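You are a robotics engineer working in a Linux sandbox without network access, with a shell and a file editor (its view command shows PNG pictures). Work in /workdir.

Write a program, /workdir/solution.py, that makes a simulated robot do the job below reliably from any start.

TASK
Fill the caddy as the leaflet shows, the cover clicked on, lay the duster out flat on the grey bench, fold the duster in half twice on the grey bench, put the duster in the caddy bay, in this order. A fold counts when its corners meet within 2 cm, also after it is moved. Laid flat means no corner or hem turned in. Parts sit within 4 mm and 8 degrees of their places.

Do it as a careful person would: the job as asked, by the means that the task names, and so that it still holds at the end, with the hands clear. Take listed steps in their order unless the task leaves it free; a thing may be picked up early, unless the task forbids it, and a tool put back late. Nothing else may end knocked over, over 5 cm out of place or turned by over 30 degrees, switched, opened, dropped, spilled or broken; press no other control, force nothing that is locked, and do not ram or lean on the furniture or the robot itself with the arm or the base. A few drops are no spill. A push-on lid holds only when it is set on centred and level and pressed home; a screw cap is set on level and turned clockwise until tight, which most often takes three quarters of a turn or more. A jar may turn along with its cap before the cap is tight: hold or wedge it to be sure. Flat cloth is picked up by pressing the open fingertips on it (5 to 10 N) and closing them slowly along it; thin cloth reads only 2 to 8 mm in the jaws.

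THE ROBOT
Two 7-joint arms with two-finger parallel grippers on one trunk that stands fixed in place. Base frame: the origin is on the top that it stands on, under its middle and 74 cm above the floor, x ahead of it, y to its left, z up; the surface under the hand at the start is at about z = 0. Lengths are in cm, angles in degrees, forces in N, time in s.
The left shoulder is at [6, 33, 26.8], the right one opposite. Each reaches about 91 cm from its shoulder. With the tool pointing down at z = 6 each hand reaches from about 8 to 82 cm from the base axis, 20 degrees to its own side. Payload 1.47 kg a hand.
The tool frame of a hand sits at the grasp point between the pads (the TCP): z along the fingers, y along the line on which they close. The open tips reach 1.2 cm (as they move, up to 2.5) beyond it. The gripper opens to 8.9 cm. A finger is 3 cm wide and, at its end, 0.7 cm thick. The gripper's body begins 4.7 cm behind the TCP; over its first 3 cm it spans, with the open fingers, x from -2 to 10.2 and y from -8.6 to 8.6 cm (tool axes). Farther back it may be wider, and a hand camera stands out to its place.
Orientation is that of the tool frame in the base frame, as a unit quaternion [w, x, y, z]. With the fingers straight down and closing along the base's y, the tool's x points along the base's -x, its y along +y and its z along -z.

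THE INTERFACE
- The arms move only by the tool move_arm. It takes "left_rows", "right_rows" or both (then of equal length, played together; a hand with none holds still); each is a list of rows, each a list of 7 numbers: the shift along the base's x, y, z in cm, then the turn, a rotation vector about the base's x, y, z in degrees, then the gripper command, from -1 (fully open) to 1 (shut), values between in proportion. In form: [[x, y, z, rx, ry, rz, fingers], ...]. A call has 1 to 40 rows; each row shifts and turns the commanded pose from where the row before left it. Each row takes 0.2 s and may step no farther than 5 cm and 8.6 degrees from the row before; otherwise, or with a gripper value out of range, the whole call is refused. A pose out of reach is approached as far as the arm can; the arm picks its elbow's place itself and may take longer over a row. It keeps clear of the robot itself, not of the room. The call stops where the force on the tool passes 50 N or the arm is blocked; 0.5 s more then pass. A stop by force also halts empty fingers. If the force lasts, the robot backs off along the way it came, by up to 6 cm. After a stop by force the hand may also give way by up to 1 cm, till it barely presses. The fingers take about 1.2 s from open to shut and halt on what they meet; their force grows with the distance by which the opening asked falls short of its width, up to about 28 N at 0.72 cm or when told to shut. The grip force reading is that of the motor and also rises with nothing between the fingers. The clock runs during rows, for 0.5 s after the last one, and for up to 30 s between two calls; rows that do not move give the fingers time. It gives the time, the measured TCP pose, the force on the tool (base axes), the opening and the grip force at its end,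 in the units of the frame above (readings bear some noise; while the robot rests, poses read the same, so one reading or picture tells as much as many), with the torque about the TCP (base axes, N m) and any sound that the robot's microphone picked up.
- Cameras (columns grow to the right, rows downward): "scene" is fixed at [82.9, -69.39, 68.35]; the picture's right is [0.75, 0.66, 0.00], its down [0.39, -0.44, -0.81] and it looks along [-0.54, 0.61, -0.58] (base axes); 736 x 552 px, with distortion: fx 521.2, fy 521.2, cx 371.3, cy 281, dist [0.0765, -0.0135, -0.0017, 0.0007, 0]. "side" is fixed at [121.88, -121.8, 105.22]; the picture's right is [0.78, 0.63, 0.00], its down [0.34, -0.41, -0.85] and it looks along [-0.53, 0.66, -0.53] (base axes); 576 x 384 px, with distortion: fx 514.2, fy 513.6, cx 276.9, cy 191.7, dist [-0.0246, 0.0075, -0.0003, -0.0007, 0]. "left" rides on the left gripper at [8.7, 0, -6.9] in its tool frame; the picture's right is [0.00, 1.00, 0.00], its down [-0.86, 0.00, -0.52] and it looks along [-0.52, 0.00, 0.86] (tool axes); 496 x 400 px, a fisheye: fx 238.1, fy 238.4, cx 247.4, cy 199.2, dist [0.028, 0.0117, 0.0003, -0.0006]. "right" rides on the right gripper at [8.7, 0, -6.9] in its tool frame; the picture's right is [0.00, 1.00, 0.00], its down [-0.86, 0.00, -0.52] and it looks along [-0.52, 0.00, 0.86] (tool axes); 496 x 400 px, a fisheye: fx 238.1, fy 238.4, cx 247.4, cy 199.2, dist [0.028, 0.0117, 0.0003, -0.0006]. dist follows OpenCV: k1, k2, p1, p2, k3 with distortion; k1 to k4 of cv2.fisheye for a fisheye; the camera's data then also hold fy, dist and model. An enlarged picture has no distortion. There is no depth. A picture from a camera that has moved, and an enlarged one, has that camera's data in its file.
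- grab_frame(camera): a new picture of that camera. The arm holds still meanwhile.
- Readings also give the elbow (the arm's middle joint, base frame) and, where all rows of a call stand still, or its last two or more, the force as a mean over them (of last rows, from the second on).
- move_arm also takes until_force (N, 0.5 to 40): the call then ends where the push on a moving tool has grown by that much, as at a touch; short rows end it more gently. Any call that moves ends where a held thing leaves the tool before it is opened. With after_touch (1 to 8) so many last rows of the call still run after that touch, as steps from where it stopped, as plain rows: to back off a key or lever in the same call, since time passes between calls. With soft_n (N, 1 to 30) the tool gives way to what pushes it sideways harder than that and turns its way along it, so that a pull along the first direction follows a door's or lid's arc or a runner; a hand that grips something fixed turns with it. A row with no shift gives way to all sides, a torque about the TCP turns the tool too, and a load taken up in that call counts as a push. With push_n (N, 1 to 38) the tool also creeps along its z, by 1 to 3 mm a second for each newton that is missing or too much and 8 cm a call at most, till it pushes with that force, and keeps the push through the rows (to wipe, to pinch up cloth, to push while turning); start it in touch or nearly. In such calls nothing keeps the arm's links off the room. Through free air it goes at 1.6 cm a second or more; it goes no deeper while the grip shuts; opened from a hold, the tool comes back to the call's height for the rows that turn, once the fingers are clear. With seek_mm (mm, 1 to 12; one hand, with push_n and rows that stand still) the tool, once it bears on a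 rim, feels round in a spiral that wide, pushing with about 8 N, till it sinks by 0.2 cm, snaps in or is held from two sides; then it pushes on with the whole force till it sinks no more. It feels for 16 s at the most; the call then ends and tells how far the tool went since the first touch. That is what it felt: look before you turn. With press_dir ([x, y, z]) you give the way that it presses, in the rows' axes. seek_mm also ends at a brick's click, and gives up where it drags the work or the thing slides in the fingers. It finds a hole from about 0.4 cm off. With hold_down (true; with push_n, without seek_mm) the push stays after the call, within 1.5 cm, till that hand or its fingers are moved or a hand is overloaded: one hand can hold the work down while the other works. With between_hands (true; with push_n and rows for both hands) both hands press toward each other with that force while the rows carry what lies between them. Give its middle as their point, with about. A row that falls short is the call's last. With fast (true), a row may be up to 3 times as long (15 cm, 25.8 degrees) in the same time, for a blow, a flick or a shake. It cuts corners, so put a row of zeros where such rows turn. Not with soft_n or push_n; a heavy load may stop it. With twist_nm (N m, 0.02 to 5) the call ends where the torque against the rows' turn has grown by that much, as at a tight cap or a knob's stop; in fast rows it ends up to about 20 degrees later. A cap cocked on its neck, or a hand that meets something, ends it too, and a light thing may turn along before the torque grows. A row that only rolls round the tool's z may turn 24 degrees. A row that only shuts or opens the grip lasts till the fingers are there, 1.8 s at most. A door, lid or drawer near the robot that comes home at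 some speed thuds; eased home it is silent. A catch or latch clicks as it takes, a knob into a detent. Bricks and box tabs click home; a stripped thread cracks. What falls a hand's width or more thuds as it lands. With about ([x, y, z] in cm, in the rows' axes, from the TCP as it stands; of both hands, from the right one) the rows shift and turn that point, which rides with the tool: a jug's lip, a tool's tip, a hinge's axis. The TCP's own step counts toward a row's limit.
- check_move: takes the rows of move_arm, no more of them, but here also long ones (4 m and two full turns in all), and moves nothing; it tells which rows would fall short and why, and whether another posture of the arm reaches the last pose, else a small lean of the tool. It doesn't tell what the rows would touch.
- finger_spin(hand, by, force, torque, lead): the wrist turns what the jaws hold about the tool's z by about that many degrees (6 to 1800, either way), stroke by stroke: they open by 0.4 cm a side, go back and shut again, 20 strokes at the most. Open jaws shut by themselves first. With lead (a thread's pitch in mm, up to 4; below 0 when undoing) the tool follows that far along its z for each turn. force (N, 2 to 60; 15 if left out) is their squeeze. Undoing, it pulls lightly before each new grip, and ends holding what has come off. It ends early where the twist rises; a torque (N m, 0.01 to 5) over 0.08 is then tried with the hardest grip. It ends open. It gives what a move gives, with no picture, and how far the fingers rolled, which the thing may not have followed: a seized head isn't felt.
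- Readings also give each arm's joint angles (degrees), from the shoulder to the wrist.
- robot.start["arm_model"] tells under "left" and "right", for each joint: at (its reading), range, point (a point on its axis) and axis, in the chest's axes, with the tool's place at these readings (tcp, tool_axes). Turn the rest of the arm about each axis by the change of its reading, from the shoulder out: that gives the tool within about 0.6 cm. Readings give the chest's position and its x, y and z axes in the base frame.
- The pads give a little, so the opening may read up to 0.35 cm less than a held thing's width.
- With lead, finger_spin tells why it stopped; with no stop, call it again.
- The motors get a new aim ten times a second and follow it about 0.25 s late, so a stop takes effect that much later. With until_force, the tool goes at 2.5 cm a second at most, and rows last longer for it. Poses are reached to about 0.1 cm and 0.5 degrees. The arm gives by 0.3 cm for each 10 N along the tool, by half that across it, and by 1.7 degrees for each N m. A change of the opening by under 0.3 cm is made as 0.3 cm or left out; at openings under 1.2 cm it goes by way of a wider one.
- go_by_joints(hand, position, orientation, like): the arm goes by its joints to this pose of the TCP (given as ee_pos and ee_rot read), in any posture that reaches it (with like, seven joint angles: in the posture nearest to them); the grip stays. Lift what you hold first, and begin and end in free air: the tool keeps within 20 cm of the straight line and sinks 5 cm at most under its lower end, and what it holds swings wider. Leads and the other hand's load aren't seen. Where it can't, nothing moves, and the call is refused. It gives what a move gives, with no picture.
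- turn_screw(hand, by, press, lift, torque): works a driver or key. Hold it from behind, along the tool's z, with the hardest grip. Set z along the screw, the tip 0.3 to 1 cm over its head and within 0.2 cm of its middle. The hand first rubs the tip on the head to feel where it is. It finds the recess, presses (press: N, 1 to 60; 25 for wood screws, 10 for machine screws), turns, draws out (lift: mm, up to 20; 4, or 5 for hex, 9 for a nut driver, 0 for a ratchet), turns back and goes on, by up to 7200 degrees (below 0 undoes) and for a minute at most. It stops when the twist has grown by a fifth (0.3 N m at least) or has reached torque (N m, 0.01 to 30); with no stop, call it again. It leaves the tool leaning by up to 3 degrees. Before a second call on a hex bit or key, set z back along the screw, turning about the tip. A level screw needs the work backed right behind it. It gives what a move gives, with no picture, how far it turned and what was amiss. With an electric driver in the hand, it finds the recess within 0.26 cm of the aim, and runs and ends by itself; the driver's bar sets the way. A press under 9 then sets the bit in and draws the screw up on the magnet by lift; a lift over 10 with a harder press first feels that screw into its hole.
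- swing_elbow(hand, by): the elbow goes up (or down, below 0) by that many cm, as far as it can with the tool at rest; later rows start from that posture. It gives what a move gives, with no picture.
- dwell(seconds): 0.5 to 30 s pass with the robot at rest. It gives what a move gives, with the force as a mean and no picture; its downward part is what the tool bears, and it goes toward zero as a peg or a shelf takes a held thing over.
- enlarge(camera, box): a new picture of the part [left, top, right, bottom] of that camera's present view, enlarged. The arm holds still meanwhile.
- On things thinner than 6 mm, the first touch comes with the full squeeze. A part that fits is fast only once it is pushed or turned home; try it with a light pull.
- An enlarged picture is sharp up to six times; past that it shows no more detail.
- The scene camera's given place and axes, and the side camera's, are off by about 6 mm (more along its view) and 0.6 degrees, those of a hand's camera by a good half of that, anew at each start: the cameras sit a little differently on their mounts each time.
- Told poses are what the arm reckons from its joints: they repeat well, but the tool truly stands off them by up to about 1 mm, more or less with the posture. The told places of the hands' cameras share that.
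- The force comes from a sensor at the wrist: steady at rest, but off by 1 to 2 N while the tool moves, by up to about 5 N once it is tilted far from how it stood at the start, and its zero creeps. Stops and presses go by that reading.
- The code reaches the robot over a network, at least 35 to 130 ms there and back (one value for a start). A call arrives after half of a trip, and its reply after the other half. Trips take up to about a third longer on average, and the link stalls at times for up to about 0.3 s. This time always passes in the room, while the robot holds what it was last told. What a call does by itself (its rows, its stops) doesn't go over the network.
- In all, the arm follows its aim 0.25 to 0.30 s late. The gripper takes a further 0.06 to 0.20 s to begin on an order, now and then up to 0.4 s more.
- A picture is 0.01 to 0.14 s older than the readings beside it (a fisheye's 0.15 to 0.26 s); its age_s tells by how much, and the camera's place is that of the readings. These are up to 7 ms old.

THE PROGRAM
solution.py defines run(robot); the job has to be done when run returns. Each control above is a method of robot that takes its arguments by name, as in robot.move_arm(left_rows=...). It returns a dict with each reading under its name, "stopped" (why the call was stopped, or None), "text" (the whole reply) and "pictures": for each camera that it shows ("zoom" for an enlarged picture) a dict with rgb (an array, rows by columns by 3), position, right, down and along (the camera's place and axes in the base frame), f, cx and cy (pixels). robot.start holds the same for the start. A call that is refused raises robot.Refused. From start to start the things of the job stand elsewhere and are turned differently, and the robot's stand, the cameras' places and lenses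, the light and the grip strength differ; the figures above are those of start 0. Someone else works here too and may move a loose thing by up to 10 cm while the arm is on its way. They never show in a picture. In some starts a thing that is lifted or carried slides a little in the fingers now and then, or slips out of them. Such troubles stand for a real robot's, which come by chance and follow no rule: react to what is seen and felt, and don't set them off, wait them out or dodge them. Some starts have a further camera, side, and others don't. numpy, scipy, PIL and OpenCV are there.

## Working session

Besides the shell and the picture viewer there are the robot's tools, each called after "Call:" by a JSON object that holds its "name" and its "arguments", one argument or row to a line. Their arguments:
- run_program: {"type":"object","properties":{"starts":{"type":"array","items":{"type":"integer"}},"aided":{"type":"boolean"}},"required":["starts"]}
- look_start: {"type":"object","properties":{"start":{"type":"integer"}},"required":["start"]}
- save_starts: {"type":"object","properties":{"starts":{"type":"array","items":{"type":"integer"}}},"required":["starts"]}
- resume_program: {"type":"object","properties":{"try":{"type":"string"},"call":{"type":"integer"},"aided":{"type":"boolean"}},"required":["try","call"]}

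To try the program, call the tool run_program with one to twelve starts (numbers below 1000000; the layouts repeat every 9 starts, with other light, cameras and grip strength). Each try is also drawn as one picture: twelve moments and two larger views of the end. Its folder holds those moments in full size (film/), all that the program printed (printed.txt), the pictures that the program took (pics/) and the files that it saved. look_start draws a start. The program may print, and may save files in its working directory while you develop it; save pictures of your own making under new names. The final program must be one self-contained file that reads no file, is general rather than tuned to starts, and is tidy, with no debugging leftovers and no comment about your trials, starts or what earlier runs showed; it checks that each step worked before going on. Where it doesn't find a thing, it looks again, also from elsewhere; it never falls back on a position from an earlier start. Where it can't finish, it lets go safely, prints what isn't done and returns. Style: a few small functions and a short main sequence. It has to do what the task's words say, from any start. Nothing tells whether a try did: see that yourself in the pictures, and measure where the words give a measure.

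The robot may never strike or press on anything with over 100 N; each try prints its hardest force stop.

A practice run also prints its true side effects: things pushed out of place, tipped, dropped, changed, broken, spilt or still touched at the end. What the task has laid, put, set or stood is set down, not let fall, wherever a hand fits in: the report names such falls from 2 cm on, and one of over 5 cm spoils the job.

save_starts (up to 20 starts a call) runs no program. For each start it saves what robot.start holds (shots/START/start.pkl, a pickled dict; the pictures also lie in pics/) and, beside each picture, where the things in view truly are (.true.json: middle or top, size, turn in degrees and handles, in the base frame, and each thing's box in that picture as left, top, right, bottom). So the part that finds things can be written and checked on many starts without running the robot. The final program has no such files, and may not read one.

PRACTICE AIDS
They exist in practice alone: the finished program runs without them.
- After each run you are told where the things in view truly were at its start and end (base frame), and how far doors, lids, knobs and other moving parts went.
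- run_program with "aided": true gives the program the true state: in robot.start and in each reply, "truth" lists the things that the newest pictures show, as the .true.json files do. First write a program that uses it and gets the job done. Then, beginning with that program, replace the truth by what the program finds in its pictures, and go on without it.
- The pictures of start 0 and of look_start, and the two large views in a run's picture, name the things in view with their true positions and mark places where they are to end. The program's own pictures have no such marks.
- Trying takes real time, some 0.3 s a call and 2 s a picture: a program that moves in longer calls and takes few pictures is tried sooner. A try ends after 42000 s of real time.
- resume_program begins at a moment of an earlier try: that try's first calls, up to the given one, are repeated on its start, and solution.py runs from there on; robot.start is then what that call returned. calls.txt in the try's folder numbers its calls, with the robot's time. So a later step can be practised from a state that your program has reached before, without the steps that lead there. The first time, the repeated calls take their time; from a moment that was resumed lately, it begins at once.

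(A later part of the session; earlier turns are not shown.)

View /tmp/m.png

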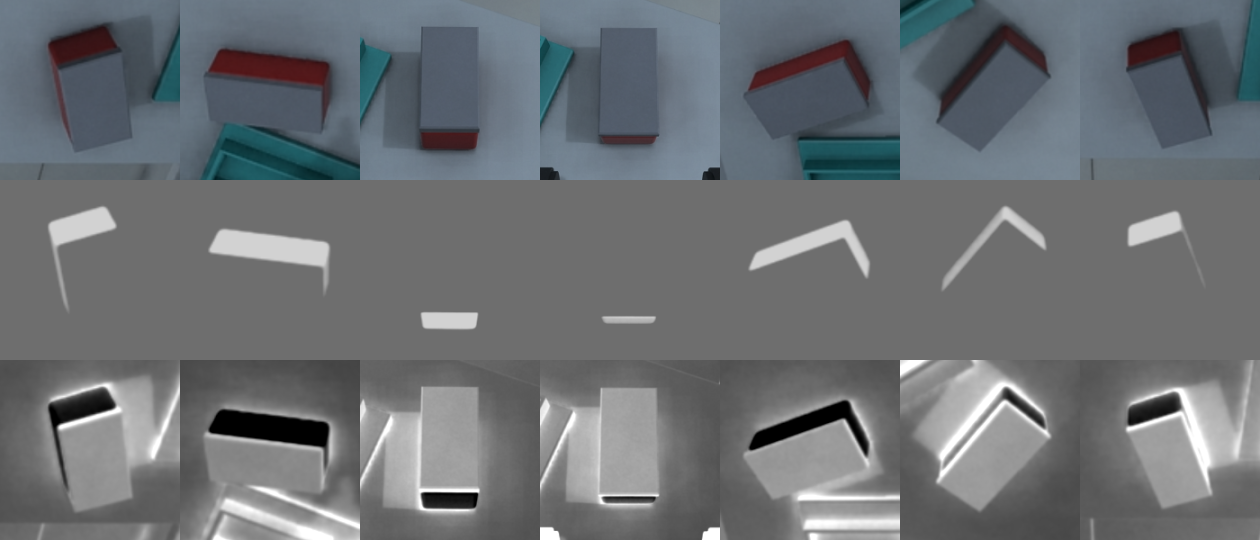

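```bash
cd /workdir && wc -l src/*.py && cat src/a_base.py src/b_arm.py src/c_sight.py
```

```text
   69 src/a_base.py
  278 src/b_arm.py
  170 src/c_sight.py
   57 src/d_things.py
   98 src/e_eyes.py
  218 src/f_parts.py
  121 src/g_duster.py
  353 src/h_fold.py
   30 src/z_main.py
 1394 total
"""Fill the cleaning caddy, then spread, fold and stow the duster.

Lengths are in cm, angles in degrees and forces in N, all in the robot's base frame.
"""
from collections import namedtuple
from itertools import combinations, compress, islice, permutations, product

import cv2
import numpy as np
from scipy.ndimage import gaussian_filter, map_coordinates, minimum_filter1d
from scipy.spatial import ConvexHull
from scipy.spatial.transform import Rotation

HANDS = ('left', 'right')
UP = np.array([0., 0., 1.])
OPEN = 8.9
HOVER = 20.
AMPLE = 2.5
PARK = {'left': ((50, 48, 45), 90), 'right': ((16, -68, 48), 180)}
# Posts are upright cylinders that the arms keep clear of: x, y, radius, top.
MAST = [(0, 0, 6, 10), (5, 0, 4, 10), (-1, 0, 3.5, 30), (-5, 0, 5, 85)]


class Setback(Exception):
    """A step didn't work; the robot looks again and retries."""


# ---------------------------------------------------------------- geometry

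def unit(v):
    return np.asarray(v, float) / np.linalg.norm(v, axis=-1, keepdims=True)


def heading(angle):
    return np.array([np.cos(np.radians(angle)), np.sin(np.radians(angle)), 0.])


def bearing(v):
    return np.degrees(np.arctan2(v[1], v[0]))


def at_height(p, z):
    return np.array([p[0], p[1], z], float)


def turn(axis, angle):
    return cv2.Rodrigues(np.radians(angle) * np.asarray(axis, float))[0]


def lean(toward, angle):
    """The turn that tips an upright thing toward a heading."""
    return turn(heading(toward + 90), angle)


def down(yaw, tilt=0.):
    """Tool axes with the fingers down, the camera behind the heading and the wrist tipped along it."""
    return lean(yaw, tilt) @ turn(UP, yaw) @ np.diag([-1., 1., -1.])


def tip_length(width):
    """How far the fingertips reach beyond the TCP at an opening."""
    return np.sqrt(5.5 ** 2 - (width / 2 - .9) ** 2) - 3


def by_tips(tips, axes, width):
    """The waypoint (TCP, tool axes, opening) that puts the fingertips at a place."""
    return tips - tip_length(width) * axes[:, 2], axes, width


# ---------------------------------------------------------------- arms

class Arm:
    """Kinematics and rough shape of one arm, for many postures at once."""

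    def __init__(self, model, chest):
        self.at = np.array(model['at'])
        self.range = np.array(model['range'])
        self.points = np.array(model['point']) + chest
        self.axes = np.array([unit(axis) for axis in model['axis']])
        self.tcp = np.array(model['tcp']) + chest
        self.tool = Rotation.from_matrix(np.array(model['tool_axes']).T).as_matrix()
        self.shoulder = self.points[0]

    def forward(self, q):
        """The TCP, the tool's axes, and each joint's point and axis."""
        spin, shift = np.tile(np.eye(3), (len(q), 1, 1)), np.zeros((len(q), 3))
        points, axes = [], []
        for point, axis, angle in zip(self.points, self.axes, np.radians(q - self.at).T):
            points.append(spin @ point + shift)
            axes.append(spin @ axis)
            cross = np.cross(np.eye(3), axis)
            spin = spin @ (np.eye(3) + np.multiply.outer(np.sin(angle), cross)
                           + np.multiply.outer(1 - np.cos(angle), cross @ cross))
            shift = points[-1] - spin @ point
        return spin @ self.tcp + shift, spin @ self.tool, np.stack(points, 1), np.stack(axes, 1)

    def reach(self, q, p, axes, rounds=3, free=np.ones(7)):
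        """The postures that least joint motion leads to, and by how much they miss."""
        for _ in range(rounds):
            tcp, tool, points, pivots = self.forward(q)
            gain = np.concatenate([np.cross(pivots, tcp[:, None] - points) / 30, pivots], 2) * free[:, None]
            miss = np.c_[(p - tcp) / 30, np.cross(tool, axes, axis=1).sum(2) / 2]
            step = (gain @ np.linalg.solve(gain.swapaxes(1, 2) @ gain + 1e-3 * np.eye(6), miss[..., None]))[..., 0]
            q = q + np.degrees(step / np.maximum(1, 2 * np.abs(step).max(1, keepdims=True)))
        return q, 30 * np.linalg.norm(miss, axis=1)

    def upright(self, p, axes):
        """The postures with the elbow straight up that reach these poses."""
        q = np.tile([0., 0, 0, 125, 0, 55, 0], (len(p), 1))
        q[:, 0] = bearing((p - 20 * axes[:, :, 2] - self.shoulder).T) * self.axes[0, 2]
        roll = self.forward(q)[1].swapaxes(1, 2) @ axes
        q[:, 6] = bearing([roll[:, 0, 0] + roll[:, 1, 1], roll[:, 1, 0] - roll[:, 0, 1]])
        q[:, 6] *= np.sign(self.axes[6] @ self.tool[:, 2])
        q = self.reach(q, p, axes, 12, np.array([1, 1, 0, 1, 1, 1, 1]))[0]
        q[:, 6] = (q[:, 6] + 180) % 360 - 180
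        return q

    def balls(self, q, width):
        """Balls (x, y, z, radius) that cover the fingers (the first four), the hand and the arm."""
        tcp, tool, points, axes = self.forward(q)
        knuckle, back = np.interp(width, [0, 4, OPEN], [4.4, 6.1, 7.7]), np.interp(width, [0, 4, OPEN], [4.4, 5.1, 7])
        half = [(0, width / 2 + .2, tip_length(width) - 1.4, 1.4), (0, width / 2 + .8, -2.4, 1.5),
                (0, knuckle, -back, 1), (.4, 2.6, -7.4, 2.9), (0, 1.6, -12.5, 3.9)]
        hand = np.array([(x, side * y, z, r) for x, y, z, r in half for side in (1, -1)]
                        + [(-3.7, 0, -10, 2.6), (9.2, 0, -8.3, 1.9), (5.5, 0, -10.7, 1.2), (0, 0, -18, 4.3),
                           (0, 0, -24.7, 5)])
        wrist, elbow = points[:, 5], points[:, 3]
        back = axes[:, 4] * np.sign(((elbow - wrist) * axes[:, 4]).sum(1, keepdims=True))
        links = [wrist + k * back for k in (0, 10, 20, 30)] + [elbow, (points[:, 2] + self.shoulder) / 2]
        links += [points[:, 0] + k * axes[:, 1] for k in (-8, 8)] + [points[:, 0] - k * UP for k in (0, 10, 20)]
        centres = np.concatenate([tcp[:, None] + hand[:, :3] @ tool.swapaxes(1, 2), np.stack(links, 1)], 1)
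        return centres, np.r_[hand[:, 3], 6.5, 6, 6, 7, 7.5, 8, 7, 7, 9, 8.8, 9]

    def ease(self, q):
        """How far (in cm, roughly) a posture is from a joint's end, a stretched arm or an elbow far behind."""
        elbow = self.forward(q)[2][:, 3]
        slack = np.minimum(q - self.range[:, 0], self.range[:, 1] - q).min(1)
        behind = np.max([(elbow - self.shoulder) @ heading(np.copysign(way, self.shoulder[1])) for way in (130, 155, 180)], 0)
        return np.min([(slack - 5) / 4, (q[:, 3] - 38) / 8, (np.abs(q[:, 5]) - 8) / 4, (13.5 - behind) / 2,
                       (elbow[:, 2] - 30) / 2], 0)


def between(start, end, share):
    """Waypoints part of the way from start to end."""
    swing = Rotation.from_matrix(end[1] @ start[1].swapaxes(-1, -2)).as_rotvec()
    return (start[0] + share * (end[0] - start[0]), Rotation.from_rotvec(share * swing).as_matrix() @ start[1],
            start[2] + share * (end[2] - start[2]))


def steps_needed(start, end, length, angle):
    swing = Rotation.from_matrix(end[1] @ start[1].swapaxes(-1, -2)).magnitude()
    shift = np.linalg.norm(end[0] - start[0], axis=-1)
    return int(np.ceil(max(np.max(shift) / length, np.degrees(np.max(swing)) / angle, 1)))


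def gap(one, other):
    """The least distance between two sets of balls."""
    (a, ra), (b, rb) = one, other
    square = (a ** 2).sum(-1)[..., None] + (b ** 2).sum(-1)[..., None, :] - 2 * a @ b.swapaxes(-1, -2)
    return (np.sqrt(np.maximum(square, 0)) - ra[:, None] - rb).min((-1, -2))


def post_gap(balls, posts):
    centres, radii = balls
    posts = np.array(posts, float)
    aside = np.linalg.norm(centres[:, :, None, :2] - posts[:, :2], axis=3) - posts[:, 2]
    above = centres[:, :, None, 2] - posts[:, 3]
    return (np.hypot(np.maximum(aside, 0), np.maximum(above, 0)) - radii[:, None]).min((1, 2))


class Rig:
    """Plans and makes the arms' moves. A stroke gives each hand that takes part a list of waypoints."""

    def __init__(self, robot):
        self.robot, self.now = robot, robot.start
        chest = np.array(robot.start['chest position'])
        self.arms = {h: Arm(robot.start['arm_model'][h], chest) for h in HANDS}
        self.asked = {h: self.width(h) for h in HANDS}
        self.rest = {h: (np.array(p, float), down(yaw), OPEN) for h, (p, yaw) in PARK.items()}
        self.posts, self.sounds = {}, ''
        self.chance, self.whim = np.random.default_rng(0), 0

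    def width(self, hand):
        return self.now[hand + '_grip_width']

    def pose(self, hand):
        axes = Rotation.from_quat(np.roll(self.now[hand + '_ee_rot'], -1)).as_matrix()
        return np.array(self.now[hand + '_ee_pos']), axes, self.asked[hand]

    def posture(self, hand, waypoint):
        return self.arms[hand].upright(waypoint[0][None], waypoint[1][None])

    def sweep(self, paths, ignore=()):
        """Steps through many paths for each hand, all with the same openings.

        Yields the balls of both arms, and the room that each moving one has on its own.
        """
        paths = {h: [(np.array([path[k][0] for path in many]), np.array([path[k][1] for path in many]), way[2])
                     for k, way in enumerate(many[0])] for h, many in paths.items()}
        posts = sum((group for name, group in self.posts.items() if name not in ignore), MAST)
        q = {h: self.arms[h].upright(*path[0][:2]) for h, path in paths.items()}
        balls, room = {h: self.arms[h].balls(self.posture(h, self.rest[h]), OPEN) for h in HANDS}, {}
        for k in range(len(next(iter(paths.values())))):
            legs = {h: (path[max(k - 1, 0)], path[k]) for h, path in paths.items()}
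            count = max(steps_needed(*leg, 5, 20) for leg in legs.values())
            for share in np.arange(1, count + 1) / count:
                for h, leg in legs.items():
                    p, axes, width = between(*leg, share)
                    q[h], miss = self.arms[h].reach(q[h], p, axes)
                    balls[h] = centres, radii = self.arms[h].balls(q[h], width)
                    own = gap((centres[:, :15], radii[:15]), (centres[:, -6:], radii[-6:]))
                    room[h] = np.min([self.arms[h].ease(q[h]), np.where(miss > .3, -miss, np.inf), own,
                                      post_gap(balls[h], posts) - .3, 2 * ((centres[..., 2] - radii)[:, 4:-3].min(1) - 1)], 0)
                yield balls['left'], balls['right'], room

    def margins(self, strokes, ignore=()):
        """The least room that each stroke leaves."""
        steps = self.sweep({h: [stroke[h] for stroke in strokes] for h in strokes[0]}, ignore)
        return np.min([np.min([gap(left, right), *room.values()], 0) for left, right, room in steps], 0)

    def choose(self, options, ignore=()):
        """Of (cost, stroke, ...) options, the one that best weighs its cost against the room it leaves, if any is safe.

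        The whim blurs the costs, so that a retry goes about it in another way.
        """
        best, top, groups = None, -np.inf, {}
        options = sorted(((cost + self.whim * self.chance.random(), *rest) for cost, *rest in options), key=lambda o: o[0])
        for k, option in enumerate(options):
            kind = str([(h, [way[2] for way in path]) for h, path in option[1].items()])
            groups.setdefault((k // 200, kind), []).append(option)
        for group in groups.values():
            if AMPLE - group[0][0] > top:
                room = self.margins([option[1] for option in group], ignore)
                worth = np.where(room > 0, np.minimum(room, AMPLE) - [option[0] for option in group], -np.inf)
                if worth.max() > top:
                    best, top = group[worth.argmax()], worth.max()
        return best

    def pairs(self, paths):
        """The best (cost, stroke) options for both hands that can be made of each hand's (cost, path) options."""
        fit = {}
        for hand, options in paths.items():
            room = self.margins([{hand: path} for _, path in options]) if options else np.zeros(0)
            fit[hand] = sorted(compress(options, room > 0), key=lambda option: option[0])[:50]
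            if not fit[hand]:
                return []
        steps = self.sweep({hand: [path for _, path in options] for hand, options in fit.items()})
        least = np.min([np.minimum(gap((left[0][:, None], left[1]), right), np.minimum.outer(room['left'], room['right']))
                        for left, right, room in steps], 0).ravel()
        options = [(left[0] + right[0], {'left': left[1], 'right': right[1]}) for left, right in product(*map(fit.get, HANDS))]
        order = np.argsort([cost for cost, _ in options] - np.minimum(least, AMPLE))
        return [options[k] for k in order if least[k] > 0][:40]

    def follow(self, stroke, pace=3., **how):
        """Moves through the waypoints in straight lines, pace cm to a row. Tells why it stopped, if it did."""
        last, rows = {h: self.pose(h) for h in stroke}, {h: [] for h in stroke}
        for ways in zip(*stroke.values()):
            count = max(steps_needed(last[h], way, pace, min(8, 4 * pace)) for h, way in zip(stroke, ways))
            for h, (p, axes, width) in zip(stroke, ways):
                swing = Rotation.from_matrix(axes @ last[h][1].T).as_rotvec(degrees=True)
                rows[h] += [[*(p - last[h][0]) / count, *swing / count, w]
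                            for w in np.linspace(last[h][2], width, count + 1)[1:]]
                last[h] = p, axes, width
        return self.play(rows, **how)

    def play(self, rows, **how):
        """Plays rows of shift, turn and opening."""
        for first in range(0, len(next(iter(rows.values()))), 40):
            part = {h: np.array(rows[h][first:first + 40], float) for h in rows}
            self.asked.update({h: part[h][-1, 6] for h in part})
            self.now = self.robot.move_arm(**{h + '_rows': np.c_[r[:, :6], np.clip(1 - 2 * r[:, 6] / OPEN, -1, 1)].tolist()
                                              for h, r in part.items()}, **how)
            self.sounds += self.now.get('heard', '')
            if self.now['stopped'] or 'out of reach' in self.now['text']:
                return self.now['stopped'] or 'out of reach'
        return None

    def move(self, stroke, pace=3., least=-1, **how):
        """Follows a stroke to its end, or to a touch if asked. What the fingers hold is lost at an opening under least."""
        for ways in zip(*stroke.values()):
            for _ in range(3):
                stopped = self.follow({hand: [way] for hand, way in zip(stroke, ways)}, pace, **how)
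                if min(map(self.width, stroke)) < least:
                    raise Setback('it slipped out of the fingers')
                if 'left the tool' not in str(stopped):
                    break
            if stopped and not how:
                raise Setback(stopped)

    def grip(self, hands, width):
        return self.play({h: [[0, 0, 0, 0, 0, 0, width]] for h in hands})

    def rise(self):
        """Lifts each hand that is still low."""
        poses = {h: self.pose(h) for h in HANDS}
        low = {h: [(at_height(p, HOVER), axes, width)] for h, (p, axes, width) in poses.items() if p[2] < HOVER - 3}
        if low:
            self.follow(low)

    def let_go(self):
        """Sets down whatever the hands hold, and lifts them."""
        held = {h: self.pose(h) for h in HANDS if self.asked[h] == 0 and self.width(h) > .25}
        if held:
            self.follow({h: [(at_height(p, 3), axes, 0)] for h, (p, axes, _) in held.items()}, .5, until_force=4)
            self.grip(held, min(OPEN, max(map(self.width, held)) + 2.5))
        self.rise()

    def jump(self, hand, waypoint):
        """Takes an empty hand by its joints to a waypoint, ending with the elbow up."""
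        start, end = np.array(self.now[hand + '_joint angles']), self.posture(hand, waypoint)[0]
        if np.abs(end - start).max() < 8 and np.linalg.norm(self.pose(hand)[0] - waypoint[0]) < .3:
            return
        postures = np.linspace(start, end, 2 + int(abs(end[0] - start[0]) / 65))[1:]
        places, tools = self.arms[hand].forward(postures)[:2]
        places[-1], tools[-1] = waypoint[:2]
        for p, axes, like in zip(places, tools, postures):
            quaternion = np.roll(Rotation.from_matrix(axes).as_quat(), 1)
            self.now = self.robot.go_by_joints(hand=hand, position=p.tolist(), orientation=quaternion.tolist(),
                                               like=like.tolist())
            if self.now['stopped']:
                raise Setback(self.now['stopped'])

    def begin(self, stroke):
        """Brings the hands to a stroke's first waypoints and parks the one that has no part in it."""
        self.rise()
        if len(stroke) == 2:
            self.jump('left', self.rest['left'])
        for hand in sorted(HANDS[::-1], key=lambda h: h in stroke):
            self.jump(hand, stroke[hand][0] if hand in stroke else self.rest[hand])
        for hand, path in stroke.items():
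            if abs(self.asked[hand] - path[0][2]) > .2:
                self.grip([hand], path[0][2])

    def take_up(self, options, ignore=()):
        """Chooses a stroke and begins it, passing over those whose start the robot refuses."""
        options = list(options)
        for _ in range(5):
            option = self.choose(options, ignore)
            if option is None:
                raise Setback('no safe way for the arms')
            try:
                self.begin(option[1])
                return option
            except self.robot.Refused:
                hand, path = next(iter(option[1].items()))
                options = [o for o in options if hand not in o[1] or np.abs(o[1][hand][0][1] - path[0][1]).max() > .3]
        raise Setback('the robot finds no way to the start')

# ---------------------------------------------------------------- pictures

# Hue, its spread and the least strength of each colour, after balancing on the grey bench.
COLOURS = {'red': (0, 11, .33), 'orange': (20, 8.5, .35), 'wood': (33, 7, .18), 'yellow': (46, 9, .3),
           'green': (148, 26, .04), 'teal': (179, 13, .23), 'blue': (203, 12, .27)}


class View:
    """A hand camera's picture. The fix is that camera's shift and turn on its mount."""

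    def __init__(self, picture, hand, fix):
        self.picture, self.hand, self.fix = picture, hand, fix
        self.origin = np.array(picture['position'])
        self.axes = np.array([picture['right'], picture['down'], picture['along']])
        rgb = cv2.GaussianBlur(picture['rgb'].astype(np.float32), (0, 0), .8) + 4
        grey = rgb[(rgb.min(2) > .7 * rgb.max(2)) & (rgb.max(2) > 40)]
        if len(grey):
            rgb /= np.median(grey / grey.mean(1, keepdims=True), axis=0)
        self.rgb, self.maps = rgb, {}

    def local(self, points):
        return ((points - self.origin) @ self.axes.T - self.fix[:3]) @ turn(self.fix[3:], 1)

    def project(self, points):
        ray, picture = self.local(points), self.picture
        scale = 1 / np.maximum(ray[..., 2], 1e-3)
        if picture.get('model') == 'fisheye':
            aside = np.hypot(ray[..., 0], ray[..., 1]) + 1e-9
            angle = np.arctan2(aside, ray[..., 2])
            scale = angle * np.polyval([*picture['dist'][::-1], 1], angle ** 2) / aside
        focus = picture['f'], picture.get('fy', picture['f'])
        return ray[..., :2] * scale[..., None] * focus + (picture['cx'], picture['cy'])

    def likeness(self, colour):
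        """A picture that is higher by about 1 where it has this colour."""
        if colour not in self.maps:
            red, green, blue = np.moveaxis(self.rgb, 2, 0)
            if colour == 'white':
                self.maps[colour] = 3.5 * np.log(self.rgb.min(2)) - np.clip(11 * np.log(green / red), 0, 1)
            elif colour == 'dark':
                self.maps[colour] = np.clip(1.6 * np.log(np.median(green) / self.rgb.max(2)) - .8, 0, 1)
            elif colour == 'felt':
                self.maps[colour] = -2.2 * np.log(self.rgb.max(2)) - 2 * self.likeness('red')
            else:
                hue, spread, strength = COLOURS[colour]
                tint = (red - (green + blue) / 2 + .866j * (green - blue)) / self.rgb.max(2) / np.exp(1j * np.radians(hue))
                self.maps[colour] = (np.clip(tint.real / strength - .5, 0, 1)
                                     * np.clip(2.5 - 2 * np.abs(np.angle(tint, deg=True)) / spread, 0, 1))
        return self.maps[colour]

    def read(self, colour, pixels):
        """The likeness at these pixels, NaN outside the picture."""
        return map_coordinates(self.likeness(colour), [pixels[..., 1], pixels[..., 0]], order=1, cval=np.nan)


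class Piece:
    """A convex solid of one colour, in the frame of the thing that it belongs to."""

    def __init__(self, colour, points):
        self.colour, self.points, self.hull = colour, np.array(points), ConvexHull(points)
        self.middle = self.points.mean(0)

    def outline(self, eye):
        """Evenly spaced points on the outline that the eye sees, and its outward normals."""
        front = self.hull.equations @ [*eye, 1] > 0
        facet, corner = np.nonzero(front[:, None] & ~front[self.hull.neighbors])
        start, end = (self.points[self.hull.simplices[facet, corner - k]] for k in (1, 2))
        normals = np.cross(end - start, start - eye)
        lengths = np.linalg.norm(normals, axis=1) / np.linalg.norm(start - eye, axis=1)
        normals = unit(normals * np.sign((normals * (start - self.middle)).sum(1, keepdims=True)))
        marks = np.r_[0, np.cumsum(lengths)]
        count = int(12 * np.sqrt(marks[-1]))
        share, edge = np.modf(np.interp((np.arange(count) + .5) * marks[-1] / count, marks, np.arange(len(marks))))
        edge = edge.astype(int)
        return start[edge] + share[:, None] * (end - start)[edge], normals[edge]

    def met(self, eye, points):
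        """How far along the ray to each point it enters this piece (1 at the point, inf if never)."""
        near, far = self.hull.equations @ [*eye, 1], np.c_[points, np.ones(len(points))] @ self.hull.equations.T
        share = near / (near - far + 1e-12)
        enter, leave = np.where(near > far, share, -np.inf).max(1), np.where(near > far, np.inf, share).min(1)
        return np.where(enter < leave, enter, np.inf)


def barrel(colour, *rings, x=0, y=0):
    return Piece(colour, [radius * heading(a) + (x, y, z) for radius, z in rings for a in range(0, 360, 15)])


def block(colour, length, width, low, high, x=0, y=0):
    return Piece(colour, list(product((x - length / 2, x + length / 2), (y - width / 2, y + width / 2), (low, high))))


def edges(view, pieces, pose, span):
    """Looks across a thing's outline, span cm each way, for the edges in the picture.

    Gives the outline's points and normals, the edges' offsets from them, and how clear the edges are.
    """
    p, axes = pose
    eye, found = (view.origin - p) @ axes, []
    step = max(.025, .6 * np.linalg.norm(eye) / view.picture['f'], span / 25)
    count = int(np.ceil(span / step))
    offsets = step * np.arange(-count - 3, count + 4)
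    for piece in pieces:
        points, normals = piece.outline(eye)
        seen = np.ones(len(points), bool)
        for other in pieces:
            if other is not piece:
                seen &= other.met(eye, points + .15 * normals) > (9 if other.colour == piece.colour else .985)
        points, normals = p + points[seen] @ axes.T, normals[seen] @ axes.T
        line = view.read(piece.colour, view.project(points[:, None] + offsets[:, None] * normals[:, None]))
        drop = sum(weight * (line[:, 3 - k:-3 - k] - line[:, 3 + k:][:, :2 * count + 1])
                   for k, weight in ((1, .25), (2, .45), (3, .3)))
        best = np.argmax(np.nan_to_num(drop) * (1 - .4 * (offsets[3:-3] / offsets[-4]) ** 2), 1)
        found.append(np.c_[points, normals, offsets[3:-3][best], np.clip(drop[np.arange(len(best)), best], 0, 1)])
    found = np.concatenate(found)
    found = found[np.isfinite(found[:, 7])]
    return found[:, :3], found[:, 3:6], found[:, 6], found[:, 7]


def fit(views, pieces, pose, loose, spans, fixes=()):
    """Moves a pose, and the cameras' fixes if given, till the outlines lie on the pictures' edges.

    loose tells how freely it may shift along and turn about x, y and z. Gives the pose and a score up to 1.
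    """
    p, axes = pose
    slack = np.r_[loose, [.3, .3, .3, .35, .35, .35] * len(fixes)]
    moved = np.r_[np.zeros(6), np.ravel(fixes)]
    for span in spans:
        rows, gaps, weights = [], [], []
        centre = p + axes @ pieces[0].middle
        for view in views:
            points, normals, offsets, clear = edges(view, pieces, (p, axes), span)
            levers = np.radians(np.cross(points - centre, normals))
            camera = -np.c_[normals @ view.axes.T, np.radians(np.cross(points - view.origin, normals)) @ view.axes.T]
            rows.append(np.hstack([normals, levers] + [camera * (fix is view.fix) for fix in fixes]))
            gaps.append(offsets)
            weights.append(clear ** 2)
        rows, gaps, weights = map(np.concatenate, (rows, gaps, weights))
        change, noise = np.zeros(len(slack)), .05 + span / 4
        for _ in range(5):
            trust = weights / (noise ** 2 + (gaps - rows @ change) ** 2) / 5
            change = np.linalg.solve((rows.T * trust) @ rows + np.diag(slack ** -2.), (rows.T * trust) @ gaps - moved / slack ** 2)
        moved += change
        axes = turn(change[3:6], 1) @ axes
        p = centre + change[:3] - axes @ pieces[0].middle
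        for k, fix in enumerate(fixes, 1):
            fix[:] = moved[6 * k:6 * k + 6]
    clear = np.concatenate([edges(view, pieces, (p, axes), spans[-1] / 2)[3] for view in views])
    return (p, axes), clear.sum() / max(len(clear), 20)


def spots(views, piece, around, radius, heights):
    """The places where two views agree on a patch of a piece's colour and size, each with its long direction."""
    size = np.median(np.ptp(piece.points, axis=0)) / 2
    step = np.clip(size / 2.5, .3, 1.5)
    across = np.arange(-radius, radius, step)
    grid = np.stack(np.meshgrid(around[0] + across, around[1] + across, heights, indexing='ij'), -1)
    cuts = np.array([view.read(piece.colour, view.project(grid)) for view in views])
    seen = np.isfinite(cuts)
    cuts = np.where(seen, cuts, np.median(cuts[seen]) if seen.any() else 0)
    inner, outer = (gaussian_filter(cuts, (0, k * size / step, k * size / step, 0)) for k in (.5, 1.3))
    votes, shared = np.sort((inner - outer) * seen, 0)[-2], np.sort(cuts, 0)[-2]
    while votes.max() > .08:
        best = np.unravel_index(votes.argmax(), votes.shape)
        away = grid - grid[best]
        distance = np.linalg.norm(away, axis=3)
        patch = away[(distance < np.ptp(piece.points, axis=0).max() * .8) & (shared > shared[best] - .5)]
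        yield grid[best], bearing(np.linalg.eigh(np.cov(patch[:, :2].T, bias=True))[1][:, 1])
        votes[distance < 2.5 * size] = 0
```

```bash
cd /workdir && cat src/d_things.py src/e_eyes.py
```

```text
# ---------------------------------------------------------------- things

def marker(colour):
    """The cap, and as much of the barrel as shows above a socket."""
    return [barrel(colour, (.68, 7.4), (.68, 11.1), (.5, 11.25)), barrel('white', (.66, 3.4), (.66, 7.4))]


# Each thing stands on its frame's origin, and is looked for by its first piece.
SHAPES = {
    'caddy': [block('teal', 28.05, 20.05, 0, .6), block('teal', 20.1, 20.1, 0, 2.55, x=4.05),
              barrel('teal', (2.42, .6), (2.42, 3.9), x=-10, y=6.85),
              barrel('orange', (1.1, .6), (1.1, 4.05), x=-8, y=1.2)],
    'board': [block('wood', 8.4, 2.9, .9, 3.75, x=4.3, y=5), block('green', 20, 20, .2, .9)],
    'bottle': [barrel('blue', (1.87, 0), (1.87, 8.25), (1.3, 8.55)), barrel('white', (1.1, 8.55), (1.1, 9.8), (.67, 11.4))],
    'cover': [barrel('white', (1.45, 3.3), (1.45, 3.35))],
    'black marker': marker('dark'),
    'orange marker': marker('orange'),
    'eraser': [block('red', 6.9, 3.55, .7, 3.15), block('felt', 6.9, 3.5, 0, .7)],
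}
# The ways in which a thing can lie besides upright, as turns about its x and y.
TUMBLES = {'bottle': [(0, 90)], 'black marker': [(0, 90)], 'orange marker': [(0, 90)],
           'eraser': [(90, 0), (180, 0), (0, 90)]}
# The score from which a fit counts.
SURE = {'caddy': .55, 'board': .45, 'bottle': .5, 'cover': .82, 'black marker': .53, 'orange marker': .53, 'eraser': .47}
FLAT = (3, 3, .01, .01, .01, 20)
LEVEL = (2, 2, 2, .01, .01, 20)
FREE = (2, 2, 2, 20, 20, 20)


def find(views, name, around, radius):
    """The pose of a thing that best fits the views, and its score."""
    pieces, best = SHAPES[name], (None, 0)
    spans = np.geomspace(max(np.ptp(piece.points) for piece in pieces) / 4 + .3, .2, 7)
    fixed = name in ('caddy', 'board')
    heights = pieces[0].middle[2:] if fixed else np.arange(.7, 13)
    for place, long_way in islice(spots(views, pieces[0], around, radius, heights), 12 if pieces[0].colour == 'dark' else 5):
        for tumble, yaw, loose in product([(0, 0)] + TUMBLES.get(name, []), (long_way, long_way + 180),
                                          [FLAT] if fixed else [LEVEL, FREE]):
            axes = turn(UP, yaw) @ turn((*tumble, 0), 1)
            pose, score = fit(views, pieces, (place - axes @ pieces[0].middle, axes), loose, spans)
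            if min((pose[0] + piece.points @ pose[1].T)[:, 2].min() for piece in pieces) < -.7:
                continue
            if score - .04 * (loose is FREE) > best[1]:
                best = pose, score - .04 * (loose is FREE)
    return best


def posts_of(name, pose):
    """Posts that cover a thing."""
    for piece in SHAPES[name]:
        points = pose[0] + piece.points @ pose[1].T
        ways = np.linalg.eigh(np.cov(points[:, :2].T))[1]
        radius, length = np.ptp(points[:, :2] @ ways, axis=0) / 2
        if points[:, 2].max() > 1:
            for along in np.linspace(radius - length, length - radius, round(2 * length / radius - 1)):
                yield *points.mean(0)[:2] + along * ways[:, 1], radius, points[:, 2].max()


class Eyes:
    """Looks with the hands' cameras, and keeps the poses of the things found."""

    def __init__(self, rig):
        self.rig, self.poses, self.looks = rig, {}, 0
        self.duster, self.hems, self.trailed, self.areas = np.array([30., 0, 0]), heading(0), np.zeros(3), []
        self.fix = {h: np.zeros(6) for h in HANDS}
        self.first = {h: (rig.pose(h), self.shoot(h)) for h in HANDS}

    def shoot(self, hand, target=None, span=None):
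        """The hand camera's whole view, or an enlarged one of span cm round a target."""
        if span is None:
            return View(self.rig.robot.grab_frame(camera=hand)['pictures'][hand], hand, self.fix[hand])
        (then, first), now = self.first[hand], self.rig.pose(hand)
        point, size = then[0] + then[1] @ now[1].T @ (target - now[0]), np.array(first.rgb.shape[1::-1])
        half = min(first.picture['f'] * np.arctan(span / 2 / np.linalg.norm(point - first.origin)), size[1] / 2 - 10)
        middle = np.clip(first.project(point), half, size - 1 - half)
        box = np.r_[middle - half, middle + half].astype(int).tolist()
        return View(self.rig.robot.enlarge(camera=hand, box=box)['pictures']['zoom'], hand, self.fix[hand])

    def look(self, target, span=None, count=2, hands=HANDS, distance=38):
        """Views of a place from different sides, and from others at each call."""
        views, taken, self.looks = [], [], self.looks + 1
        for _ in range(count):
            options = []
            for hand, yaw, tilt in product(hands, range(0, 360, 30), (-10, 10, 30)):
                axes = down(yaw, tilt)
                p = target - axes @ ((8.7, 0, -6.9) + distance * np.array([-.33, 0, .945]))
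                cost = (sum(3 * max(0, heading(yaw) @ heading(other) + .5) for other in taken) + (tilt + 10) / 30
                        + heading(yaw) @ heading(137 * self.looks) / 3)
                if p[0] > 12 and abs(p[1]) < 55:
                    options.append((cost, {hand: [(p, axes, OPEN)]}, hand, yaw))
            _, _, hand, yaw = self.rig.take_up(options)
            taken.append(yaw)
            views.append(self.shoot(hand, target, span))
        return views

    def note(self, name, pose):
        self.poses[name], self.rig.posts[name] = pose, list(posts_of(name, pose))

    def survey(self):
        """Finds the caddy and the board, and from the caddy's outline how the cameras sit on the hands."""
        views = [view for hand, y in zip(HANDS, (20, -20))
                 for view in self.look(np.array([33, y, 0]), hands=[hand], distance=50)]
        for name in ('caddy', 'board'):
            pose, score = find(views, name, (35, 0), 65)
            if score < SURE[name] / 4:
                raise Setback(f'the {name} is not in sight')
            self.note(name, pose)
        pose = self.poses['caddy']
        views = [view for hand in HANDS for view in self.look(pose[0], 42, 3, [hand])]
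        pose, score = fit(views, SHAPES['caddy'], pose, FLAT, [1.5, 1, .6, .3, .2, .15], list(self.fix.values()))
        if score < SURE['caddy']:
            raise Setback('the caddy is not clear to see')
        self.note('caddy', pose)
        self.search('board', [], [self.poses['board'][0]])
        return True

    def spot(self, names, place):
        """Looks round a place, notes those of the things that lie there, and tells which they are."""
        views = self.look(at_height(place, 3), 36)
        fits = {name: find(views, name, place, 17) for name in names}
        found = [name for name in names if fits[name][1] > SURE[name]]
        for name in found:
            self.note(name, fits[name][0])
        return found

    def search(self, name, others, places):
        """Looks for a thing at likely places, then all over the bench."""
        grid = sorted(product((18, 38, 58), range(-40, 41, 20)), key=lambda p: np.hypot(*(p - places[0][:2])))
        for place in places * 2 + grid:
            try:
                if name in self.spot([name, *others], place):
                    return
            except (Setback, self.rig.robot.Refused):
                continue
        raise Setback(f'the {name} is not to be found')

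    def review_caddy(self):
        """Looks at the caddy's seats and notes where it now stands. Gives the views."""
        pose = self.poses['caddy']
        views = self.look(pose[0] + pose[1] @ (-8, 0, 4), 38)
        pose, score = fit(views, SHAPES['caddy'], pose, FLAT, [3, 2, 1, .6, .3, .2, .15])
        if score > SURE['caddy']:
            self.note('caddy', pose)
        else:
            self.search('caddy', [], [pose[0]])
        return views

    def confirm(self, hand, name):
        """Checks from where the hand is that a thing has stayed in its place."""
        pieces, (p, axes) = SHAPES[name], self.poses[name]
        view = self.shoot(hand, p + axes @ pieces[0].middle, 12 + np.ptp(pieces[0].points))
        pose, score = fit([view], pieces, (p, axes), FLAT, [1, .6, .3, .2])
        if score < .3 or np.linalg.norm(pose[0] - p) > .65 + .15 * self.rig.whim:
            raise Setback(f'the {name} has moved')
```

```bash
cd /workdir && cat src/f_parts.py src/z_main.py
```

```text
# ---------------------------------------------------------------- filling the caddy

# In the leaflet's order: the grip's height on the upright part, how much of its foot the fingers leave free,
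# its seat in the caddy, how deep that is, what it goes onto, and the score from which it counts as seen there.
Part = namedtuple('Part', 'grip foot seat deep onto seen')
PARTS = {'bottle': Part(7.1, .4, (-10, 6.9, .6), 3.3, 'caddy', .5),
         'cover': Part(3.1, .3, (-10, 6.9, 9.15), 1.3, 'bottle', .6),
         'black marker': Part(9, .1, (-12.35, 1.2, .6), 3.3, 'caddy', .5),
         'orange marker': Part(9, .1, (-8, 1.2, .6), 3.3, 'caddy', .55),
         'eraser': Part(1.9, 1.5, (-9.9, -5.6, .6), 1, 'caddy', .63)}
# What shows of a part in its seat.
SEATED = {**SHAPES, 'eraser': [block('red', 6.9, 3.55, 1.2, 3.15)]}
TILTS = sorted({side * tilt for side in (1, -1) for tilt in (0, 20, 35, 45, 55, 65, 90, 110, 135, 160)})
STILL = [0] * 7
GRIPPED = .8


def seat(eyes, name):
    p, axes = eyes.poses['caddy']
    return p + axes @ PARTS[name].seat, axes @ turn(UP, 90)


def slant(axes):
    """The angle in radians by which the z of some axes is off straight down."""
    return np.arccos(np.clip(-axes[2, 2], -1, 1))


def depth(name, axes, point):
    """How far a part that is turned so reaches below one of its points."""
    return max(point @ axes[2], *(((point - piece.points) @ axes[2]).max() for piece in SHAPES[name]))


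def passes(rig, name, feet, reach):
    """Whether a part whose foot takes this way clears all that stands about."""
    way = np.concatenate([np.linspace(*leg, 40) for leg in zip(feet, feet[1:])])
    posts = np.array([post for other, posts in rig.posts.items() if other != name for post in posts])
    aside = np.linalg.norm(way[:, None, :2] - posts[:, :2], axis=2) - posts[:, 2]
    return not ((aside < reach + .8) & (way[:, 2:] < posts[:, 3] + .5)).any()


def grasps(name, start, end, grip):
    """The ways to hold a part that is turned so at the start and the end: tool axes in its frame, TCP and width."""
    for yaw, tilt in product(range(0, 360, 90 if name == 'eraser' else 15), TILTS):
        hold = down(yaw, tilt)
        ups = start[2] @ hold, end[2] @ hold
        if ups[0][2] < -.6 and ups[1][2] < -.4 and max(abs(ups[0][1]), abs(ups[1][1])) < (.4 if name == 'eraser' else .2):
            width = round(np.ptp(SHAPES[name][0].points @ hold[:, 1]), 1)
            deepest = min((PARTS[name].foot + 1.5 * abs(up[0]) - depth(name, axes, grip)) / up[2]
                          for up, axes in zip(ups, (start, end)))
            yield hold, grip - max(tip_length(width) - deepest, 0) * hold[:, 2], width


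def transfers(rig, name, pose, goal, spins):
    """The strokes that could take a part from a pose to a goal, which may be spun about its own axis."""
    body, upright = SHAPES[name][0], min(pose[1][2, 2], goal[1][2, 2]) > .9
    grip = PARTS[name].grip * UP if upright else body.middle
    for (hold, tcp, width), level in product(grasps(name, pose[1], goal[1], grip), (9, 15)):
        first, start = pose[1] @ hold, pose[0] + pose[1] @ tcp
        back, opening = first[:, 2] / first[2, 2], min(width + 1.7, OPEN)
        hanging = max(depth(name, axes, tcp) for _, axes in (pose, goal))
        lifted = start + 4 * UP
        high = lifted + max(level + hanging - lifted[2], 0) * back
        feet = np.array([lifted, high, at_height(goal[0] + goal[1] @ tcp, high[2])]) - (pose[1] @ tcp if upright else hanging * UP)
        if not passes(rig, name, feet[1 - upright:], np.ptp(body.points[:, :2]) / 2 if upright else hanging + 2):
            continue
        pick = [(start + rise * back, first, opening) for rise in (max(HOVER - start[2], 9), 5.5, 0)]
        for hand, spin in product(HANDS, spins):
            axes = goal[1] @ turn(UP, spin)
            end, last = goal[0] + axes @ tcp, axes @ hold
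            swing = Rotation.from_matrix(last @ first.T).magnitude()
            path = pick + [(lifted, first, width), (high, first, width), (at_height(end, high[2]), last, width),
                           (end, last, width), (end - 6 * last[:, 2], last, opening)]
            if swing < 3:
                yield 1.6 * slant(first) + .8 * slant(last) + swing / 3 + level / 20 + width, {hand: path}, hand


def rests(rig, eyes, name):
    """Free places on the board and in the bay, and the poses in which a part could be put down there."""
    body = SHAPES[name][0]
    tumbles = [(0, 90)] if 'marker' in name else [(0, 0), (0, 90)] + [(0, -90), (90, 0), (-90, 0)] * (name == 'eraser')
    places = ('board', (-4, -4, .9)), ('board', (4, -4, .9)), ('caddy', (6, 0, .6))
    for tumble, (thing, place), yaw in product(tumbles, places, range(0, 360, 45)):
        place, axes = eyes.poses[thing][0] + eyes.poses[thing][1] @ place, turn(UP, yaw) @ turn((*tumble, 0), 1)
        if thing == 'caddy' or passes(rig, name, [place, place], 4):
            yield place + depth(name, axes, body.middle) * UP - axes @ body.middle, axes


def plan_transfer(rig, eyes, name, ignore):
    """The strokes that take a part to its seat or else to a rest from where it can get there, and where they take it."""
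    (p, axes), goal = eyes.poses[name], seat(eyes, name)
    spins = range(0, 360, 180 if name == 'eraser' else 30)
    if name != 'eraser' and axes[2, 2] < .9:
        axes = turn(UP, bearing(axes[:, 2])) @ lean(0, 180 - np.degrees(slant(axes)))
    options = list(transfers(rig, name, (p, axes), goal, spins))
    if rig.choose(options, ignore):
        return options, None
    for rest in rests(rig, eyes, name):
        options = list(transfers(rig, name, (p, axes), rest, [0]))
        if rig.choose(options, ignore) and rig.choose(transfers(rig, name, rest, goal, spins), ignore):
            return options, rest
    raise Setback(f'no safe way to take the {name}')


def pick(rig, eyes, name, hand, path):
    """Closes the fingers on a part, looking on the way whether it's still there. Gives the rest of the path."""
    _, near, grasp, *onward = path
    eyes.confirm(hand, name)
    rig.move({hand: [near]})
    eyes.confirm(hand, name)
    rig.move({hand: [grasp]}, .5, until_force=5)
    short = (rig.pose(hand)[0] - grasp[0]) @ grasp[1]
    if np.linalg.norm(short) > 1.3:
        raise Setback(f'the fingers met something above the {name}')
    rig.grip([hand], 0)
    if abs(rig.width(hand) - onward[0][2]) > .6:
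        raise Setback(f'the {name} is not in the fingers')
    return [(p + short[2] * axes[:, 2], axes, 0) for p, axes, _ in (grasp, *onward)]


def lower(rig, hand, waypoint):
    """Lowers a part till it bears. Tells whether that is at the waypoint."""
    p, axes, _ = waypoint
    for force in (4, 6):
        rig.move({hand: [(p - 1.5 * UP, axes, 0)]}, .4, GRIPPED, until_force=force)
        if rig.pose(hand)[0][2] < p[2] + .5:
            return True
    return False


def insert(rig, name, hand, waypoint):
    """Lowers a part into its seat. Where it bears on the rim it feels for the hole, at need also from either side."""
    p, axes, _ = waypoint
    for aside in np.outer((0, .45, -.45), np.cross(axes[:, 1], UP)):
        rig.move({hand: [(at_height(p + aside, rig.pose(hand)[0][2]), axes, 0)]}, least=GRIPPED)
        if not lower(rig, hand, (p + aside, axes, 0)):
            rig.play({hand: [STILL] * 3}, push_n=10, seek_mm=5, press_dir=[0, 0, -1])
        if rig.pose(hand)[0][2] < p[2] + .6 * PARTS[name].deep:
            return
        rig.play({hand: [[0, 0, 1.5, 0, 0, 0, 0]]})
    raise Setback(f'the {name} does not go in')


def transfer(rig, eyes, name):
    """Takes a part to its seat; if it can't get there, it is put back."""
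    ignore = name, 'caddy', PARTS[name].onto
    options, rest = plan_transfer(rig, eyes, name, ignore)
    _, stroke, hand = rig.take_up(options, ignore)
    grasp, lifted, high, over, placed, _ = pick(rig, eyes, name, hand, stroke[hand])
    try:
        rig.move({hand: [lifted, high, over]}, least=GRIPPED)
        rig.sounds = ''
        if rest:
            lower(rig, hand, placed)
        else:
            if over[1][2, 2] < -.8:
                eyes.confirm(hand, 'caddy')
            insert(rig, name, hand, placed)
    except Setback:
        if rig.width(hand) > GRIPPED:
            p, axes, _ = rig.pose(hand)
            rig.move({hand: [(at_height(p, high[0][2]), axes, 0), high, lifted]}, least=GRIPPED)
            lower(rig, hand, grasp)
        raise
    rig.grip([hand], stroke[hand][-1][2])
    rig.move({hand: stroke[hand][-1:]})
    eyes.note(name, rest or seat(eyes, name))
    if rest:
        raise Setback(f'the {name} needs another grip')


def press_cover(rig, eyes):
    """Presses on the cover with the shut fingertips, ever harder, unless or until it is heard to snap on."""
    def clicked():
        return rig.sounds.rfind('snap') > rig.sounds.rfind('pop')

    if clicked():
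        return
    top = seat(eyes, 'cover')[0] + 3.4 * UP
    options = []
    for hand, yaw, tilt in product(HANDS, range(0, 360, 30), (0, 15)):
        axes = down(yaw, tilt)
        tips = top + 1.5 * np.sign(tilt) * axes[:, 0]
        options.append((tilt / 5, {hand: [by_tips(tips + rise * UP, axes, 0) for rise in (7, 1)]}, hand))
    _, stroke, hand = rig.take_up(options, ignore=('cover', 'bottle'))
    eyes.confirm(hand, 'caddy')
    rig.move(stroke)
    for force in (10, 18, 26, 33, 38):
        if not clicked():
            rig.play({hand: [STILL] * 8}, push_n=force, press_dir=[0, 0, -1])
    rig.rise()
    if not clicked() or not seated(eyes, 'cover'):
        raise Setback('the cover has not clicked on')


def seated(eyes, name):
    """Looks whether a part is in its seat."""
    views = eyes.review_caddy()
    pose, score = fit(views, SEATED[name], seat(eyes, name), LEVEL, [.6, .4, .25, .15])
    return score > PARTS[name].seen and np.abs(pose[0] - seat(eyes, name)[0]).max() < .5


def stow(rig, eyes, name):
    """Puts one part in its seat and looks whether it is there. On a later go it first looks where it has got to."""
    again = rig.whim > 0
    under_hand = min((rig.pose(hand)[0] for hand in HANDS), key=lambda p: p[2])
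    if not (again and seated(eyes, name)):
        if again or name not in eyes.poses:
            places = [eyes.poses[thing][0] for thing in (name, 'board', 'caddy') if thing in eyes.poses]
            eyes.search(name, list(PARTS)[list(PARTS).index(name) + 1:], [under_hand] * again + places)
        transfer(rig, eyes, name)
        if not seated(eyes, name):
            raise Setback(f'the {name} is not in its seat')
    eyes.note(name, seat(eyes, name))
    if name == 'cover':
        press_cover(rig, eyes)
    return True


# ---------------------------------------------------------------- the job

def persist(rig, what, tries, step, *arguments):
    """Repeats a step till it tells that it is done, letting go after each setback."""
    rig.whim = 0
    for _ in range(tries):
        try:
            if step(*arguments):
                return True
            rig.whim = 0
        except (Setback, rig.robot.Refused) as setback:
            print(f'Setback ({what}): {setback}')
            rig.whim += 1
            rig.let_go()
    print(f'Not done: {what}')
    return False


def fill_caddy(rig, eyes):
    return (persist(rig, 'finding the caddy and the board', 4, eyes.survey)
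            and all(persist(rig, f'placing the {name}', 12, stow, rig, eyes, name) for name in PARTS))


def run(robot):
    rig = Rig(robot)
    eyes = Eyes(rig)
    if fill_caddy(rig, eyes):
        persist(rig, 'folding and stowing the duster', 36, tend_duster, rig, eyes, [])
```

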